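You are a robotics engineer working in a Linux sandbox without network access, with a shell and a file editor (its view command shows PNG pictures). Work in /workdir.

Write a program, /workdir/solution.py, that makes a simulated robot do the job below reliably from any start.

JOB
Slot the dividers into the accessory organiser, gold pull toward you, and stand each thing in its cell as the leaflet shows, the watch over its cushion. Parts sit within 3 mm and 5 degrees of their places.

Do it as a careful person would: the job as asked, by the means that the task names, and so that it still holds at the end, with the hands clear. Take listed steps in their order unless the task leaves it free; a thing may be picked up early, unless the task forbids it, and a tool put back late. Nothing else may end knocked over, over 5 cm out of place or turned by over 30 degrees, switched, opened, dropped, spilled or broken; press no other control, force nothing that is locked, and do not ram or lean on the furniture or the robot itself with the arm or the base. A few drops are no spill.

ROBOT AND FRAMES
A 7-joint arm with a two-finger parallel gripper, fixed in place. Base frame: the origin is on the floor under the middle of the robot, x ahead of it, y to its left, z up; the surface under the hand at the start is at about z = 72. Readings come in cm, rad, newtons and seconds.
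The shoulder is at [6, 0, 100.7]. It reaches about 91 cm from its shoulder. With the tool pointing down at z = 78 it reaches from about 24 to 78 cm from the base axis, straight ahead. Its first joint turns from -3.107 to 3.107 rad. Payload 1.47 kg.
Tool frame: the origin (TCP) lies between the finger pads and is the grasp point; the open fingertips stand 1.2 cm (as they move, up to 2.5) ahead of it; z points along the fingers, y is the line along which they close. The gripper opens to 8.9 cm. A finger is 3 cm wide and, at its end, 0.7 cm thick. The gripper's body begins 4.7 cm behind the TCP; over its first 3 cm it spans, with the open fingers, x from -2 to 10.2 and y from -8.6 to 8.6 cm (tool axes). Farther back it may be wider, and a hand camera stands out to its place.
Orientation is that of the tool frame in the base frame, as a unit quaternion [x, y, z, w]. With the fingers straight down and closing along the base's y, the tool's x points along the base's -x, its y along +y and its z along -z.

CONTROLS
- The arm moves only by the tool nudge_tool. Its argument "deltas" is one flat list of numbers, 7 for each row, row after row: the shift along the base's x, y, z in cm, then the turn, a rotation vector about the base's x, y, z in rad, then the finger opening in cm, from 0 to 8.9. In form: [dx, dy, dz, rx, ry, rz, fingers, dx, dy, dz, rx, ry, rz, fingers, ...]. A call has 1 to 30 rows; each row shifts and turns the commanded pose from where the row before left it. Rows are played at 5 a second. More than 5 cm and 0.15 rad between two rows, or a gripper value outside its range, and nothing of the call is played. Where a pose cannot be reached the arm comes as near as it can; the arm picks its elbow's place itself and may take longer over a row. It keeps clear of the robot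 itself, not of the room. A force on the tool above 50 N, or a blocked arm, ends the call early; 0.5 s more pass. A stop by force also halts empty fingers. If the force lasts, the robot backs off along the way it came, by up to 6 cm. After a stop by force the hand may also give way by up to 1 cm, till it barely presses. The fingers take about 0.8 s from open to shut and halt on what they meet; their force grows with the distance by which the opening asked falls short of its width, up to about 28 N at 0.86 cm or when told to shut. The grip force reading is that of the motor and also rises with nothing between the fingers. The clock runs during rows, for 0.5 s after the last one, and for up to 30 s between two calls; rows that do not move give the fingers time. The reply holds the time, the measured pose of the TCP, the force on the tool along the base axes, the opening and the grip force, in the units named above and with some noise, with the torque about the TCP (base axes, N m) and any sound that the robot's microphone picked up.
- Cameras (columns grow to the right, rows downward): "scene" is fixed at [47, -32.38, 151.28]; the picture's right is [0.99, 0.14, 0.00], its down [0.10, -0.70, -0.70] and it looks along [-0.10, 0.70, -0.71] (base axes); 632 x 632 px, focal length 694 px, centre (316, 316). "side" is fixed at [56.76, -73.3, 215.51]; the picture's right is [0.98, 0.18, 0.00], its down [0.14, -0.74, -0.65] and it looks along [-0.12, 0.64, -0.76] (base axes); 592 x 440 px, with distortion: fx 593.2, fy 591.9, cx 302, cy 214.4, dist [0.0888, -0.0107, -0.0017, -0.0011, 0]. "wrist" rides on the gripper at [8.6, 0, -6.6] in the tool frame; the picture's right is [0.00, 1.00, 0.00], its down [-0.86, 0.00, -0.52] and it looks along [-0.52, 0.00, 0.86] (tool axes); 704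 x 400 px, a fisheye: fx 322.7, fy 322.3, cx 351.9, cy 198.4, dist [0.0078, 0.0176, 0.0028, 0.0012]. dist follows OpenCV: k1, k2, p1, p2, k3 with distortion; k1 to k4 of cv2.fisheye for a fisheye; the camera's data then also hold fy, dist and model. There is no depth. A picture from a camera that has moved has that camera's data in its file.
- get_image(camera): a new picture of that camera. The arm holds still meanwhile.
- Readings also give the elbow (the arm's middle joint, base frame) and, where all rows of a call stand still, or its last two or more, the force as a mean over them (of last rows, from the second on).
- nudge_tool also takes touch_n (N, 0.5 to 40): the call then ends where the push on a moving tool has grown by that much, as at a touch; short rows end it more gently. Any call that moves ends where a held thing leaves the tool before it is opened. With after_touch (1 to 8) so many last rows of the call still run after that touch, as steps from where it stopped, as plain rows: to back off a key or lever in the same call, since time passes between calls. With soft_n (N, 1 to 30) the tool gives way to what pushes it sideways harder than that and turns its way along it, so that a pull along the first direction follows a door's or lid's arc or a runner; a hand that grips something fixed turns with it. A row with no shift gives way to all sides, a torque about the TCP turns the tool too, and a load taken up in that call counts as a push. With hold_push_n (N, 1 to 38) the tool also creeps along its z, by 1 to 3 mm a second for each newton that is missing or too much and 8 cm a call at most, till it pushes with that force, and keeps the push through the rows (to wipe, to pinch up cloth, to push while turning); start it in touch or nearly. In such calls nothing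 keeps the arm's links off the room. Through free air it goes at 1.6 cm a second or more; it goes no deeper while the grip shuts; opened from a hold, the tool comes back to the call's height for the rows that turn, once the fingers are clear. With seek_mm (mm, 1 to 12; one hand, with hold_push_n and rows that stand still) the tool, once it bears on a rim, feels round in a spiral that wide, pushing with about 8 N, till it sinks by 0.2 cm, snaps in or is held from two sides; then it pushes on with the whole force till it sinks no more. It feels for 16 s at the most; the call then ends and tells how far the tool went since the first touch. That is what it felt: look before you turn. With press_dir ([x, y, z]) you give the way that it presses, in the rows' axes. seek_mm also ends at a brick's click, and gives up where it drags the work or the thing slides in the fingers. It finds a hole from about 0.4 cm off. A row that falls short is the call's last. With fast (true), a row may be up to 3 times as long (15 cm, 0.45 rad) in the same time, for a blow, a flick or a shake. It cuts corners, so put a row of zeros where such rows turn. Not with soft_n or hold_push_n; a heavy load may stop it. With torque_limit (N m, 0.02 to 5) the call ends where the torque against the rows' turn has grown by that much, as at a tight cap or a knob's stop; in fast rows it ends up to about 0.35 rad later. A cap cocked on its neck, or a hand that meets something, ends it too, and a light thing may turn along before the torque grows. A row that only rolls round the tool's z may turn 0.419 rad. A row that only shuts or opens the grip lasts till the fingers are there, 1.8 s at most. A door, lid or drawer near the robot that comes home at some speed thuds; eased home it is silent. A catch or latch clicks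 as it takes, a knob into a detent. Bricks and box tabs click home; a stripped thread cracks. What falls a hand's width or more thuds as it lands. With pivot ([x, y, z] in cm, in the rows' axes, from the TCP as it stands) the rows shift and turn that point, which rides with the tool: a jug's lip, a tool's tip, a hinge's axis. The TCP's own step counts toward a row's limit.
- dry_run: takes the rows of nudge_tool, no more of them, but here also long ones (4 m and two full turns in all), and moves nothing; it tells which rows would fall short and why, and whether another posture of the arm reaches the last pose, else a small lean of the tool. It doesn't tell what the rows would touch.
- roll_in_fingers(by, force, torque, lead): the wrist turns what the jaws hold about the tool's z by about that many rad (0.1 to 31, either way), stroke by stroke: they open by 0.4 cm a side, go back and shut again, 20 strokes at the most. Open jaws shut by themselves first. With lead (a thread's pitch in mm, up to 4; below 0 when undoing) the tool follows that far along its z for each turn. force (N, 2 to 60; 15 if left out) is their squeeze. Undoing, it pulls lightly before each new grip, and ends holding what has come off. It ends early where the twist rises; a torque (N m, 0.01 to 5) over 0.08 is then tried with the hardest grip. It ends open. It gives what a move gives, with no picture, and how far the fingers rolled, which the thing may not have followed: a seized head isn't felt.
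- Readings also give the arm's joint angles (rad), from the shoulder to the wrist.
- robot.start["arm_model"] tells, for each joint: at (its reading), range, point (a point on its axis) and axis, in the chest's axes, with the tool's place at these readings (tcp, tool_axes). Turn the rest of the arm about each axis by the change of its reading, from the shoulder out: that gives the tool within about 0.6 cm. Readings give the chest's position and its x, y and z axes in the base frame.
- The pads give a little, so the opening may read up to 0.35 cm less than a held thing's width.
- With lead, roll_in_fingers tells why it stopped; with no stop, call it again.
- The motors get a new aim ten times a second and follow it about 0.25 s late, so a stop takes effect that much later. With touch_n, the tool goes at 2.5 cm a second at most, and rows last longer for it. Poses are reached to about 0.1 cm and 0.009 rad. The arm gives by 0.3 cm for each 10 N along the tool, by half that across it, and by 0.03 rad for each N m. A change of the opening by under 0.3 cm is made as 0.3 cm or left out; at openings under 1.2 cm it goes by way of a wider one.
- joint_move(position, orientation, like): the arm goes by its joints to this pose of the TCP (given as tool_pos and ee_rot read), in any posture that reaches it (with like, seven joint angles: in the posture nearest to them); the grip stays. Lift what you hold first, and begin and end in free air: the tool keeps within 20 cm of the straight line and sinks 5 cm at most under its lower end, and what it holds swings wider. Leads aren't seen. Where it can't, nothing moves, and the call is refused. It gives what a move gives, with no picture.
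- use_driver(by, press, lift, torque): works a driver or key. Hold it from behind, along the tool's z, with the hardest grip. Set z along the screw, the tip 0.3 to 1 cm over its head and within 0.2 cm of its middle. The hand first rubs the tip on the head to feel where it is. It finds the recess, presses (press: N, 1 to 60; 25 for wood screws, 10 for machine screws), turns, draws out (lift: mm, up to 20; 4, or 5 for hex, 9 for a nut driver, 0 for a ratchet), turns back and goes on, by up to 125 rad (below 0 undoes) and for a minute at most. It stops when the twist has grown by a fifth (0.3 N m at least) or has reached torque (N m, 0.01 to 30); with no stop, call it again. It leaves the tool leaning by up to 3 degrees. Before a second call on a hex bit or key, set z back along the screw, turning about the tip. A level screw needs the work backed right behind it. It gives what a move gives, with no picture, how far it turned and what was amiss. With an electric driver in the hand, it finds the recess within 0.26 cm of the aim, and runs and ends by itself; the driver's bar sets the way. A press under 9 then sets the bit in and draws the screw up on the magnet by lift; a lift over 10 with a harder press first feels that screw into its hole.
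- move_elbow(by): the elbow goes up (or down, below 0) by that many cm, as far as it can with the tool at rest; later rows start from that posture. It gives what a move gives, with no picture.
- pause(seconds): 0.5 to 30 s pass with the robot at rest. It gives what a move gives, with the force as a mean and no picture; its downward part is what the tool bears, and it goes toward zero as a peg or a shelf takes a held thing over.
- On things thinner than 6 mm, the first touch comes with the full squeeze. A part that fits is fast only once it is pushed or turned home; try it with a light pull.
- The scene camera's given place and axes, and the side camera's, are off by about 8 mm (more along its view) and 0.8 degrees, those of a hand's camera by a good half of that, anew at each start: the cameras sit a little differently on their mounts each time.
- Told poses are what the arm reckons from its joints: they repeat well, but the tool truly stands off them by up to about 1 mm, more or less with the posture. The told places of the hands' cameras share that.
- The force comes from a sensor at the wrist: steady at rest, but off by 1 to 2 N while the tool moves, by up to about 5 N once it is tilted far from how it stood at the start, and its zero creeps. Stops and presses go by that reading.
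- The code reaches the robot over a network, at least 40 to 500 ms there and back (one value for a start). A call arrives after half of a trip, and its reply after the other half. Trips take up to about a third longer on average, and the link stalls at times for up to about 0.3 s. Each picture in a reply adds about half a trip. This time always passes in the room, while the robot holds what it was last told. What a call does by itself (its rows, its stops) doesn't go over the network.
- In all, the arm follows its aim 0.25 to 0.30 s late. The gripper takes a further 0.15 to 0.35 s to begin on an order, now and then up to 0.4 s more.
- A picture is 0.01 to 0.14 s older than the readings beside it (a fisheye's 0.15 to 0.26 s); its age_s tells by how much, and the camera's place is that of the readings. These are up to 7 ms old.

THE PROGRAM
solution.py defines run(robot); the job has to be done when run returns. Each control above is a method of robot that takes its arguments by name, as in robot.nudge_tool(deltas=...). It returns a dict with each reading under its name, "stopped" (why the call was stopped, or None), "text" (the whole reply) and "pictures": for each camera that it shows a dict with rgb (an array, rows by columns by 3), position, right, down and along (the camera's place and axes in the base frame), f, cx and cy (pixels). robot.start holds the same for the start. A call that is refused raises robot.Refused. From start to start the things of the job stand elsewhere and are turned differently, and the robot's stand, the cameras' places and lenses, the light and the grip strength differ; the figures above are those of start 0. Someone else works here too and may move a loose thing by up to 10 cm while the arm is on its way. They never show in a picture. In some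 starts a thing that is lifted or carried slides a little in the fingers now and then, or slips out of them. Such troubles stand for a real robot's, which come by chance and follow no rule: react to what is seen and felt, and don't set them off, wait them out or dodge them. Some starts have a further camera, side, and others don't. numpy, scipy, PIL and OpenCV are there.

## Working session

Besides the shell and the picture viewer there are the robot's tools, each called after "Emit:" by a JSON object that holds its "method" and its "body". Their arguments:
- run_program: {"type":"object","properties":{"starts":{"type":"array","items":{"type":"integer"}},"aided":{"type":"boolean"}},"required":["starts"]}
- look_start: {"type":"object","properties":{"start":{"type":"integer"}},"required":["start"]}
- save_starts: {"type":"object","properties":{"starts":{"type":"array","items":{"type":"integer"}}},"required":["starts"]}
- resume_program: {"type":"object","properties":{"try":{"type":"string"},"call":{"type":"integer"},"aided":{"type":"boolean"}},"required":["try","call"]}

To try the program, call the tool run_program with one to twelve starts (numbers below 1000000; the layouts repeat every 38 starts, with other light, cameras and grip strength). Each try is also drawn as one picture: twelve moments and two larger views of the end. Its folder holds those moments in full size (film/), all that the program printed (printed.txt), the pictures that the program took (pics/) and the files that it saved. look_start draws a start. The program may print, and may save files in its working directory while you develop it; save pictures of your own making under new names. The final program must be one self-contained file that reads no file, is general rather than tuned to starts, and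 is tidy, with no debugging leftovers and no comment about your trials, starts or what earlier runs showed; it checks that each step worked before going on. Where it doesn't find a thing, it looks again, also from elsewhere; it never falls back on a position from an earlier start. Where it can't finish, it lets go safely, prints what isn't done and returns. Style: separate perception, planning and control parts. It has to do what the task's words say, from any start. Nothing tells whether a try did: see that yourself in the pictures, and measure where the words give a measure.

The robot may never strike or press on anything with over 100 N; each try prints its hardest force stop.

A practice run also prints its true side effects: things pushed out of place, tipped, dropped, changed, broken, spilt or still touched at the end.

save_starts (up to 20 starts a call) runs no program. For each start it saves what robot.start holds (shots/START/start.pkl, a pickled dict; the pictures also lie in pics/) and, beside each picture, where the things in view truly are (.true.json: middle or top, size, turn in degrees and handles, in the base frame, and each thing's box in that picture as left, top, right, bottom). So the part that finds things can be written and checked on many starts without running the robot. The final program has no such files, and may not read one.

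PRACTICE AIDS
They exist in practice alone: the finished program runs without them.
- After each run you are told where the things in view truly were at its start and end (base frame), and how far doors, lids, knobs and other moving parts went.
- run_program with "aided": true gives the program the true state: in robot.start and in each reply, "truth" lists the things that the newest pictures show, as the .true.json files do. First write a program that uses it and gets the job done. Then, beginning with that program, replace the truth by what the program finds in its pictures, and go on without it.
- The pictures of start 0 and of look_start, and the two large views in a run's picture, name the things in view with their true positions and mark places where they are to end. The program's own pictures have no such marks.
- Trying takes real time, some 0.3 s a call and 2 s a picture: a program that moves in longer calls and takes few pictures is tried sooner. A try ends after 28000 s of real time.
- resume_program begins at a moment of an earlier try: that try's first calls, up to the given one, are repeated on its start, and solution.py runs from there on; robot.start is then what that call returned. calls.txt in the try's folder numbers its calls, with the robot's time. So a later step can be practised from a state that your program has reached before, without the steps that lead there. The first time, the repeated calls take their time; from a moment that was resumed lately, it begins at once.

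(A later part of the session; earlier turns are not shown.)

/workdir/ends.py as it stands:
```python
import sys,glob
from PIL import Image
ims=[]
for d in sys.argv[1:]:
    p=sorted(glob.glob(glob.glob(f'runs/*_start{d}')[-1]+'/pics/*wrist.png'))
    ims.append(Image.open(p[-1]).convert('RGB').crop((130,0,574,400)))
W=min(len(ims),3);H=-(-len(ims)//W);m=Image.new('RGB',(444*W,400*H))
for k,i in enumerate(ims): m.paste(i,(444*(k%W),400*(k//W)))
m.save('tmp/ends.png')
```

Emit:
{"method": "run_program", "body": {"starts": [160,161,162,163,166,167,170,171]}}

```text
start 160: the program ran to its end; ended at 1124 s after 560 calls; force stops 0; side effects: none; picture: runs/029_start160/film.png
truly, at the start (base frame, cm): accessory organiser middle [44.5, 16.9, 75.0], turned 18.0 degrees; long divider middle [35.5, 42.9, 74.4], turned -90.0 degrees; short divider middle [42.0, 42.9, 74.4], turned -90.0 degrees; long divider middle [48.5, 42.9, 74.4], turned -90.0 degrees; short divider middle [55.0, 43.0, 74.4], turned -90.0 degrees; coiled tan belt middle [58.8, -24.9, 74.9], turned -60.0 degrees; amber scent bottle middle [43.9, -13.3, 76.5], turned -58.0 degrees; coiled navy belt middle [37.4, -3.3, 74.9], turned -161.0 degrees; red nail varnish middle [68.2, -12.3, 73.5], turned 94.0 degrees; watch cushion middle [45.2, -31.4, 75.4], turned -84.0 degrees; white nail varnish middle [43.4, -19.9, 76.5], turned -111.0 degrees; purple ring case middle [58.8, -0.4, 75.2], turned 33.0 degrees; green balm pot middle [31.4, -23.7, 75.2], turned -178.0 degrees; teal ring case middle [50.7, -21.7, 75.2], turned 25.0 degrees; gold bangle watch middle [30.1, -15.4, 73.8], turned -153.0 degrees; blue felt board middle [45.5, 14.9, 73.0], turned -90.0 degrees
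truly, at the end (base frame, cm): accessory organiser middle [40.9, 15.1, 75.0], turned -90.0 degrees; long divider middle [38.5, 15.1, 75.7], turned 90.0 degrees; short divider middle [41.5, 11.6, 75.7], turned -180.0 degrees; long divider middle [44.7, 15.1, 75.7], turned 90.0 degrees; short divider middle [41.5, 18.6, 75.7], turned -180.0 degrees; coiled tan belt middle [47.7, 22.1, 76.2], turned -89.0 degrees; amber scent bottle middle [47.8, 15.1, 77.8], turned -90.0 degrees; coiled navy belt middle [47.8, 8.1, 76.2], turned -89.0 degrees; red nail varnish middle [41.5, 22.1, 77.8], turned -74.0 degrees; watch cushion middle [41.6, 15.1, 77.2], turned -39.0 degrees; white nail varnish middle [41.7, 8.1, 77.8], turned -81.0 degrees; purple ring case middle [35.4, 22.1, 76.5], turned 0.0 degrees; green balm pot middle [35.5, 15.1, 76.5], turned -133.0 degrees; teal ring case middle [35.4, 8.1, 76.5], turned 0.0 degrees; gold bangle watch middle [41.5, 15.0, 78.3], turned -89.0 degrees; blue felt board middle [45.5, 14.9, 73.0], turned -90.0 degrees
Everything is in its place.

start 161: the program ran to its end; ended at 1140 s after 499 calls; force stops 0; side effects: none; picture: runs/029_start161/film.png
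truly, at the start (base frame, cm): accessory organiser middle [46.9, 6.8, 75.0], turned 2.0 degrees; long divider middle [35.5, 33.0, 74.4], turned -90.0 degrees; short divider middle [42.0, 33.0, 74.4], turned -90.0 degrees; long divider middle [48.5, 33.0, 74.4], turned -90.0 degrees; short divider middle [55.0, 33.0, 74.4], turned -90.0 degrees; coiled tan belt middle [33.7, -33.5, 74.9], turned -147.0 degrees; amber scent bottle middle [56.3, -11.2, 76.5], turned 25.0 degrees; coiled navy belt middle [33.4, -14.2, 74.9], turned 136.0 degrees; red nail varnish middle [44.3, -16.8, 76.5], turned -9.0 degrees; watch cushion middle [34.1, -45.2, 75.0], turned 82.0 degrees; white nail varnish middle [52.3, -30.8, 76.5], turned 175.0 degrees; purple ring case middle [40.9, -11.0, 75.2], turned -83.0 degrees; green balm pot middle [60.1, -30.9, 75.2], turned -81.0 degrees; teal ring case middle [54.7, -22.0, 75.2], turned 96.0 degrees; gold bangle watch middle [43.3, -32.6, 73.8], turned -47.0 degrees
truly, at the end (base frame, cm): accessory organiser middle [45.8, 6.9, 75.0], turned -90.0 degrees; long divider middle [49.5, 6.9, 75.7], turned -90.0 degrees; short divider middle [46.3, 3.4, 75.7], turned 180.0 degrees; long divider middle [43.3, 7.0, 75.7], turned -90.0 degrees; short divider middle [46.3, 10.5, 75.7], turned 180.0 degrees; coiled tan belt middle [52.4, 13.9, 76.2], turned -89.0 degrees; amber scent bottle middle [52.5, 7.0, 77.8], turned 89.0 degrees; coiled navy belt middle [52.6, 0.0, 76.2], turned -93.0 degrees; red nail varnish middle [46.4, 14.1, 77.8], turned 20.0 degrees; watch cushion middle [46.5, 6.8, 77.2], turned 142.0 degrees; white nail varnish middle [46.3, -0.1, 77.8], turned -154.0 degrees; purple ring case middle [40.3, 14.0, 76.5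], turned -90.0 degrees; green balm pot middle [40.2, 6.8, 76.5], turned -96.0 degrees; teal ring case middle [40.2, 0.0, 76.5], turned 180.0 degrees; gold bangle watch middle [46.2, 7.0, 78.3], turned -90.0 degrees
Everything is in its place.

start 162: the program ran to its end; ended at 1381 s after 662 calls; force stops 0; side effects: none; picture: runs/029_start162/film.png
truly, at the start (base frame, cm): accessory organiser middle [46.0, 18.4, 75.0], turned 23.0 degrees; long divider middle [35.9, 43.4, 74.4], turned -89.0 degrees; short divider middle [42.4, 43.5, 74.4], turned -89.0 degrees; long divider middle [48.9, 43.7, 74.4], turned -89.0 degrees; short divider middle [55.4, 43.8, 74.4], turned -89.0 degrees; coiled tan belt middle [45.9, -34.8, 74.0], turned 68.0 degrees; amber scent bottle middle [61.2, -15.6, 76.5], turned 63.0 degrees; coiled navy belt middle [32.2, -1.7, 74.9], turned -146.0 degrees; red nail varnish middle [53.0, -12.1, 76.5], turned -165.0 degrees; watch cushion middle [46.4, -15.2, 75.9], turned 108.0 degrees; white nail varnish middle [54.5, -19.5, 76.5], turned 171.0 degrees; purple ring case middle [61.3, -9.1, 75.2], turned 94.0 degrees; green balm pot middle [30.9, -12.8, 75.2], turned 24.0 degrees; teal ring case middle [31.9, -31.1, 74.7], turned -127.0 degrees; gold bangle watch middle [52.8, -26.2, 73.8], turned -101.0 degrees
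truly, at the end (base frame, cm): accessory organiser middle [46.6, 16.4, 75.0], turned -88.0 degrees; long divider middle [44.2, 16.3, 75.7], turned 92.0 degrees; short divider middle [47.2, 19.9, 75.7], turned -178.0 degrees; long divider middle [50.4, 16.5, 75.7], turned 92.0 degrees; short divider middle [47.5, 12.9, 75.7], turned -178.0 degrees; coiled tan belt middle [53.3, 23.6, 76.2], turned -88.0 degrees; amber scent bottle middle [53.5, 16.4, 77.8], turned -88.0 degrees; coiled navy belt middle [53.6, 9.4, 76.2], turned -88.0 degrees; red nail varnish middle [47.0, 23.5, 77.8], turned -150.0 degrees; watch cushion middle [47.3, 16.3, 77.2], turned 125.0 degrees; white nail varnish middle [47.5, 9.4, 77.8], turned -159.0 degrees; purple ring case middle [41.0, 23.1, 76.5], turned 92.0 degrees; green balm pot middle [41.1, 16.2, 76.5], turned 9.0 degrees; teal ring case middle [41.4, 9.2, 76.5], turned -178.0 degrees; gold bangle watch middle [46.9, 16.4, 78.3], turned -89.0 degrees
teal ring case: it slipped out of the fingers
Everything is in its place.

start 163: the program ran to its end; ended at 1439 s after 746 calls; force stops 0; side effects: none; picture: runs/029_start163/film.png
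truly, at the start (base frame, cm): accessory organiser middle [50.6, -2.7, 75.0], turned -19.0 degrees; long divider middle [36.8, 27.9, 74.4], turned -91.0 degrees; short divider middle [43.3, 27.8, 74.4], turned -91.0 degrees; long divider middle [49.8, 27.7, 74.4], turned -91.0 degrees; short divider middle [56.3, 27.6, 74.4], turned -91.0 degrees; coiled tan belt middle [46.6, -45.9, 74.5], turned 103.0 degrees; amber scent bottle middle [68.3, -33.3, 73.9], turned -107.0 degrees; coiled navy belt middle [30.0, -22.7, 74.9], turned 63.0 degrees; red nail varnish middle [32.9, -31.5, 76.5], turned 162.0 degrees; watch cushion middle [29.7, -38.8, 75.9], turned -19.0 degrees; white nail varnish middle [51.2, -23.2, 76.5], turned -58.0 degrees; purple ring case middle [58.4, -22.2, 75.2], turned -2.0 degrees; green balm pot middle [27.7, -14.0, 74.8], turned 52.0 degrees; teal ring case middle [43.9, -38.5, 75.2], turned -13.0 degrees; gold bangle watch middle [40.2, -22.7, 73.8], turned -7.0 degrees; blue felt board middle [46.3, -0.3, 73.0], turned -91.0 degrees
truly, at the end (base frame, cm): accessory organiser middle [46.3, 0.0, 75.0], turned -91.0 degrees; long divider middle [50.0, 0.0, 75.7], turned 89.0 degrees; short divider middle [46.9, -3.5, 75.7], turned 179.0 degrees; long divider middle [43.8, 0.1, 75.7], turned 89.0 degrees; short divider middle [46.9, 3.5, 75.7], turned 179.0 degrees; coiled tan belt middle [53.1, 6.9, 76.2], turned -91.0 degrees; amber scent bottle middle [53.1, -0.1, 77.8], turned 89.0 degrees; coiled navy belt middle [52.9, -7.1, 76.2], turned -91.0 degrees; red nail varnish middle [47.0, 7.0, 77.8], turned 115.0 degrees; watch cushion middle [46.9, 0.2, 77.2], turned 37.0 degrees; white nail varnish middle [46.7, -7.1, 77.8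], turned -28.0 degrees; purple ring case middle [40.8, 7.3, 76.5], turned -1.0 degrees; green balm pot middle [40.6, 0.1, 76.5], turned -158.0 degrees; teal ring case middle [40.6, -6.8, 76.5], turned 89.0 degrees; gold bangle watch middle [46.6, 0.0, 78.3], turned -90.0 degrees; blue felt board middle [46.3, -0.3, 73.0], turned -91.0 degrees
red varnish: it slipped out of the fingers
watch cushion: it slipped out of the fingers
white varnish: something is in the way at its place
Everything is in its place.

start 166: the program ran to its end; ended at 1108 s after 556 calls; force stops 0; side effects: none; picture: runs/029_start166/film.png
truly, at the start (base frame, cm): accessory organiser middle [32.4, 39.5, 75.0], turned -45.0 degrees; long divider middle [5.3, 52.0, 74.4], turned -45.0 degrees; short divider middle [9.9, 56.6, 74.4], turned -45.0 degrees; long divider middle [14.5, 61.2, 74.4], turned -45.0 degrees; short divider middle [19.1, 65.8, 74.4], turned -45.0 degrees; coiled tan belt middle [54.6, 4.4, 74.9], turned -114.0 degrees; amber scent bottle middle [41.1, 22.6, 76.5], turned 16.0 degrees; coiled navy belt middle [35.8, 14.7, 74.9], turned -127.0 degrees; red nail varnish middle [43.3, 10.1, 76.5], turned -125.0 degrees; watch cushion middle [48.3, -2.7, 75.5], turned -103.0 degrees; white nail varnish middle [69.5, 6.1, 73.5], turned -107.0 degrees; purple ring case middle [57.2, 41.2, 74.3], turned -127.0 degrees; green balm pot middle [47.9, 33.5, 75.2], turned 54.0 degrees; teal ring case middle [66.1, 32.4, 74.3], turned 143.0 degrees; gold bangle watch middle [63.5, 17.9, 73.8], turned 57.0 degrees; blue felt board middle [32.2, 39.3, 73.0], turned -45.0 degrees
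truly, at the end (base frame, cm): accessory organiser middle [32.4, 39.5, 75.0], turned -45.0 degrees; long divider middle [35.0, 42.1, 75.7], turned 135.0 degrees; short divider middle [35.3, 37.5, 75.7], turned -135.0 degrees; long divider middle [30.6, 37.7, 75.7], turned -45.0 degrees; short divider middle [30.3, 42.4, 75.7], turned -135.0 degrees; coiled tan belt middle [32.2, 49.2, 76.2], turned -45.0 degrees; amber scent bottle middle [37.1, 44.2, 77.8], turned 135.0 degrees; coiled navy belt middle [42.2, 39.3, 76.2], turned -45.0 degrees; red nail varnish middle [27.9, 44.8, 77.8], turned -110.0 degrees; watch cushion middle [32.9, 39.8, 77.2], turned -58.0 degrees; white nail varnish middle [37.7, 35.0, 77.8], turned -19.0 degrees; purple ring case middle [23.5, 40.6, 76.5], turned -45.0 degrees; green balm pot middle [28.5, 35.5, 76.5], turned 128.0 degrees; teal ring case middle [33.4, 30.7, 76.5], turned -135.0 degrees; gold bangle watch middle [32.5, 39.7, 78.3], turned -44.0 degrees; blue felt board middle [32.1, 39.2, 73.0], turned -45.0 degrees
Everything is in its place.

start 167: the program ran to its end; ended at 1026 s after 504 calls; force stops 0; side effects: none; picture: runs/029_start167/film.png
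truly, at the start (base frame, cm): accessory organiser middle [24.4, 56.9, 75.0], turned 119.0 degrees; long divider middle [-1.7, 66.0, 74.4], turned -45.0 degrees; short divider middle [2.9, 70.6, 74.4], turned -45.0 degrees; long divider middle [7.5, 75.2, 74.4], turned -45.0 degrees; short divider middle [12.1, 79.8, 74.4], turned -45.0 degrees; coiled tan belt middle [62.0, 42.2, 74.5], turned -54.0 degrees; amber scent bottle middle [59.4, 33.0, 76.5], turned -139.0 degrees; coiled navy belt middle [34.2, 36.5, 74.9], turned -86.0 degrees; red nail varnish middle [51.2, 30.6, 76.5], turned 96.0 degrees; watch cushion middle [47.9, 16.5, 75.9], turned 154.0 degrees; white nail varnish middle [38.0, 44.7, 76.5], turned -116.0 degrees; purple ring case middle [39.4, 27.6, 75.2], turned 62.0 degrees; green balm pot middle [55.1, 22.5, 75.2], turned -134.0 degrees; teal ring case middle [47.7, 36.5, 75.2], turned -69.0 degrees; gold bangle watch middle [34.7, 21.4, 73.8], turned 57.0 degrees; blue felt board middle [25.2, 53.2, 73.0], turned -45.0 degrees
truly, at the end (base frame, cm): accessory organiser middle [24.1, 55.1, 75.0], turned -45.0 degrees; long divider middle [22.3, 53.4, 75.7], turned 135.0 degrees; short divider middle [27.0, 53.1, 75.7], turned -135.0 degrees; long divider middle [26.8, 57.7, 75.7], turned 135.0 degrees; short divider middle [22.1, 58.1, 75.7], turned -135.0 degrees; coiled tan belt middle [24.0, 64.9, 76.2], turned -44.0 degrees; amber scent bottle middle [28.9, 59.8, 77.8], turned -45.0 degrees; coiled navy belt middle [33.9, 55.0, 76.2], turned -44.0 degrees; red nail varnish middle [19.5, 60.5, 77.8], turned 111.0 degrees; watch cushion middle [24.6, 55.6, 77.2], turned 154.0 degrees; white nail varnish middle [29.4, 50.7, 77.8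], turned -130.0 degrees; purple ring case middle [15.2, 56.1, 76.5], turned 45.0 degrees; green balm pot middle [20.2, 51.2, 76.5], turned -119.0 degrees; teal ring case middle [25.0, 46.2, 76.5], turned -135.0 degrees; gold bangle watch middle [24.3, 55.4, 78.3], turned -45.0 degrees; blue felt board middle [25.2, 53.2, 73.0], turned -45.0 degrees
Everything is in its place.

start 170: the program ran to its end; ended at 1134 s after 555 calls; force stops 0; side effects: none; picture: runs/029_start170/film.png
truly, at the start (base frame, cm): accessory organiser middle [44.1, 8.5, 75.0], turned -95.0 degrees; long divider middle [35.5, 33.0, 74.4], turned -90.0 degrees; short divider middle [42.0, 33.0, 74.4], turned -90.0 degrees; long divider middle [48.5, 33.0, 74.4], turned -90.0 degrees; short divider middle [55.0, 33.0, 74.4], turned -90.0 degrees; coiled tan belt middle [48.9, -32.6, 74.9], turned 23.0 degrees; amber scent bottle middle [40.3, -44.3, 73.9], turned -79.0 degrees; coiled navy belt middle [30.0, -15.5, 74.9], turned -123.0 degrees; red nail varnish middle [27.0, -33.3, 75.6], turned -54.0 degrees; watch cushion middle [28.9, -44.8, 75.0], turned 59.0 degrees; white nail varnish middle [43.9, -8.3, 76.5], turned 25.0 degrees; purple ring case middle [44.0, -25.0, 75.2], turned -55.0 degrees; green balm pot middle [57.3, -35.6, 75.2], turned 28.0 degrees; teal ring case middle [64.5, -16.5, 74.3], turned 1.0 degrees; gold bangle watch middle [57.2, -10.9, 73.8], turned -97.0 degrees; blue felt board middle [45.5, 5.0, 73.0], turned -90.0 degrees
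truly, at the end (base frame, cm): accessory organiser middle [45.9, 8.1, 75.0], turned -90.0 degrees; long divider middle [43.5, 8.1, 75.7], turned -90.0 degrees; short divider middle [46.6, 4.6, 75.7], turned 180.0 degrees; long divider middle [49.7, 8.0, 75.7], turned -90.0 degrees; short divider middle [46.6, 11.5, 75.7], turned 180.0 degrees; coiled tan belt middle [52.8, 15.0, 76.2], turned -88.0 degrees; amber scent bottle middle [52.8, 7.9, 77.8], turned 0.0 degrees; coiled navy belt middle [52.7, 1.0, 76.2], turned -89.0 degrees; red nail varnish middle [46.5, 15.1, 77.8], turned 7.0 degrees; watch cushion middle [46.7, 8.0, 77.2], turned 120.0 degrees; white nail varnish middle [46.6, 1.1, 77.8], turned 40.0 degrees; purple ring case middle [40.4, 15.0, 76.5], turned 0.0 degrees; green balm pot middle [40.3, 7.9, 76.5], turned 14.0 degrees; teal ring case middle [40.3, 1.0, 76.5], turned 90.0 degrees; gold bangle watch middle [46.4, 8.1, 78.3], turned -91.0 degrees; blue felt board middle [45.5, 5.0, 73.0], turned -90.0 degrees
Everything is in its place.

start 171: the program ran to its end; ended at 1347 s after 685 calls; force stops 0; side effects: none; picture: runs/029_start171/film.png
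truly, at the start (base frame, cm): accessory organiser middle [44.6, 48.3, 75.0], turned -132.0 degrees; long divider middle [10.9, 60.0, 74.4], turned -45.0 degrees; short divider middle [15.4, 64.7, 74.4], turned -45.0 degrees; long divider middle [20.0, 69.3, 74.4], turned -45.0 degrees; short divider middle [24.6, 73.9, 74.4], turned -45.0 degrees; coiled tan belt middle [65.6, 22.4, 74.9], turned 25.0 degrees; amber scent bottle middle [75.1, 43.2, 75.6], turned -144.0 degrees; coiled navy belt middle [42.5, 25.7, 74.9], turned -45.0 degrees; red nail varnish middle [71.7, 27.0, 76.5], turned -82.0 degrees; watch cushion middle [54.2, 11.1, 75.9], turned 0.0 degrees; white nail varnish middle [74.8, 13.0, 73.5], turned -141.0 degrees; purple ring case middle [69.9, 4.6, 74.3], turned -142.0 degrees; green balm pot middle [63.2, 41.1, 75.2], turned -55.0 degrees; teal ring case middle [81.1, 39.3, 74.3], turned -158.0 degrees; gold bangle watch middle [49.6, 18.6, 73.8], turned 77.0 degrees; blue felt board middle [37.8, 47.4, 73.0], turned -45.0 degrees
truly, at the end (base frame, cm): accessory organiser middle [37.8, 47.5, 75.0], turned -45.0 degrees; long divider middle [36.0, 45.7, 75.7], turned 135.0 degrees; short divider middle [40.7, 45.5, 75.7], turned -135.0 degrees; long divider middle [40.4, 50.1, 75.7], turned 135.0 degrees; short divider middle [35.8, 50.4, 75.7], turned -135.0 degrees; coiled tan belt middle [37.6, 57.2, 76.2], turned -44.0 degrees; amber scent bottle middle [42.7, 52.3, 77.8], turned -135.0 degrees; coiled navy belt middle [47.5, 47.5, 76.2], turned -44.0 degrees; red nail varnish middle [33.2, 52.8, 77.8], turned -52.0 degrees; watch cushion middle [38.2, 47.8, 77.2], turned 34.0 degrees; white nail varnish middle [43.1, 43.1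, 77.8], turned 62.0 degrees; purple ring case middle [29.0, 48.5, 76.5], turned -134.0 degrees; green balm pot middle [33.9, 43.5, 76.5], turned 9.0 degrees; teal ring case middle [38.9, 38.7, 76.5], turned -135.0 degrees; gold bangle watch middle [38.0, 47.8, 78.3], turned -44.0 degrees; blue felt board middle [37.7, 47.4, 73.0], turned -45.0 degrees
balm pot: it slipped out of the fingers
Everything is in its place.
```

```bash
cd /workdir && python3 chk.py <<'E'
160 40.9 15.1 75.0 -90 38.5 15.1 75.7 90 41.5 11.6 75.7 -180 44.7 15.1 75.7 90 41.5 18.6 75.7 -180 47.7 22.1 76.2 -89 47.8 15.1 77.8 -90 47.8 8.1 76.2 -89 41.5 22.1 77.8 -74 41.6 15.1 77.2 -39 41.7 8.1 77.8 -81 35.4 22.1 76.5 0 35.5 15.1 76.5 -133 35.4 8.1 76.5 0 41.5 15.0 78.3 -89 -90
161 45.8 6.9 75.0 -90 49.5 6.9 75.7 -90 46.3 3.4 75.7 180 43.3 7.0 75.7 -90 46.3 10.5 75.7 180 52.4 13.9 76.2 -89 52.5 7.0 77.8 89 52.6 0.0 76.2 -93 46.4 14.1 77.8 20 46.5 6.8 77.2 142 46.3 -0.1 77.8 -154 40.3 14.0 76.5 -90 40.2 6.8 76.5 -96 40.2 0.0 76.5 180 46.2 7.0 78.3 -90 -90
162 46.6 16.4 75.0 -88 44.2 16.3 75.7 92 47.2 19.9 75.7 -178 50.4 16.5 75.7 92 47.5 12.9 75.7 -178 53.3 23.6 76.2 -88 53.5 16.4 77.8 -88 53.6 9.4 76.2 -88 47.0 23.5 77.8 -150 47.3 16.3 77.2 125 47.5 9.4 77.8 -159 41.0 23.1 76.5 92 41.1 16.2 76.5 9 41.4 9.2 76.5 -178 46.9 16.4 78.3 -89 -89
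163 46.3 0.0 75.0 -91 50.0 0.0 75.7 89 46.9 -3.5 75.7 179 43.8 0.1 75.7 89 46.9 3.5 75.7 179 53.1 6.9 76.2 -91 53.1 -0.1 77.8 89 52.9 -7.1 76.2 -91 47.0 7.0 77.8 115 46.9 0.2 77.2 37 46.7 -7.1 77.8 -28 40.8 7.3 76.5 -1 40.6 0.1 76.5 -158 40.6 -6.8 76.5 89 46.6 0.0 78.3 -90 -91
166 32.4 39.5 75.0 -45 35.0 42.1 75.7 135 35.3 37.5 75.7 -135 30.6 37.7 75.7 -45 30.3 42.4 75.7 -135 32.2 49.2 76.2 -45 37.1 44.2 77.8 135 42.2 39.3 76.2 -45 27.9 44.8 77.8 -110 32.9 39.8 77.2 -58 37.7 35.0 77.8 -19 23.5 40.6 76.5 -45 28.5 35.5 76.5 128 33.4 30.7 76.5 -135 32.5 39.7 78.3 -44 -45
167 24.1 55.1 75.0 -45 22.3 53.4 75.7 135 27.0 53.1 75.7 -135 26.8 57.7 75.7 135 22.1 58.1 75.7 -135 24.0 64.9 76.2 -44 28.9 59.8 77.8 -45 33.9 55.0 76.2 -44 19.5 60.5 77.8 111 24.6 55.6 77.2 154 29.4 50.7 77.8 -130 15.2 56.1 76.5 45 20.2 51.2 76.5 -119 25.0 46.2 76.5 -135 24.3 55.4 78.3 -45 -45
170 45.9 8.1 75.0 -90 43.5 8.1 75.7 -90 46.6 4.6 75.7 180 49.7 8.0 75.7 -90 46.6 11.5 75.7 180 52.8 15.0 76.2 -88 52.8 7.9 77.8 0 52.7 1.0 76.2 -89 46.5 15.1 77.8 7 46.7 8.0 77.2 120 46.6 1.1 77.8 40 40.4 15.0 76.5 0 40.3 7.9 76.5 14 40.3 1.0 76.5 90 46.4 8.1 78.3 -91 -90
171 37.8 47.5 75.0 -45 36.0 45.7 75.7 135 40.7 45.5 75.7 -135 40.4 50.1 75.7 135 35.8 50.4 75.7 -135 37.6 57.2 76.2 -44 42.7 52.3 77.8 -135 47.5 47.5 76.2 -44 33.2 52.8 77.8 -52 38.2 47.8 77.2 34 43.1 43.1 77.8 62 29.0 48.5 76.5 -134 33.9 43.5 76.5 9 38.9 38.7 76.5 -135 38.0 47.8 78.3 -44 -45
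E
python3 ends.py 160 161 162 163 166 167 170 171
```

```text
160 tray-board yaw 0.0 worst watch 0.22 cm dz 0.0 yaw 1.0 ['watch 0.22']
161 tray-board yaw 0.0 worst tan 0.25 cm dz 0.0 yaw 3.0 ['tan 0.25', 'red 0.21']
162 tray-board yaw 1.0 worst navy 0.26 cm dz 0.0 yaw 1.0 ['scent 0.25', 'navy 0.26', 'purple 0.22']
163 tray-board yaw 0.0 worst cushion 0.22 cm dz 0.0 yaw 1.0 ['cushion 0.22', 'purple 0.22']
166 tray-board yaw 0.0 worst scent 0.20 cm dz 0.0 yaw 1.0 ['scent 0.20', 'watch 0.20']
167 tray-board yaw 0.0 worst scent 0.15 cm dz 0.0 yaw 1.0 []
170 tray-board yaw 0.0 worst scent 0.21 cm dz 0.0 yaw 2.0 ['scent 0.21', 'pot 0.21']
171 tray-board yaw 0.0 worst cushion 0.17 cm dz 0.0 yaw 1.0 []
```

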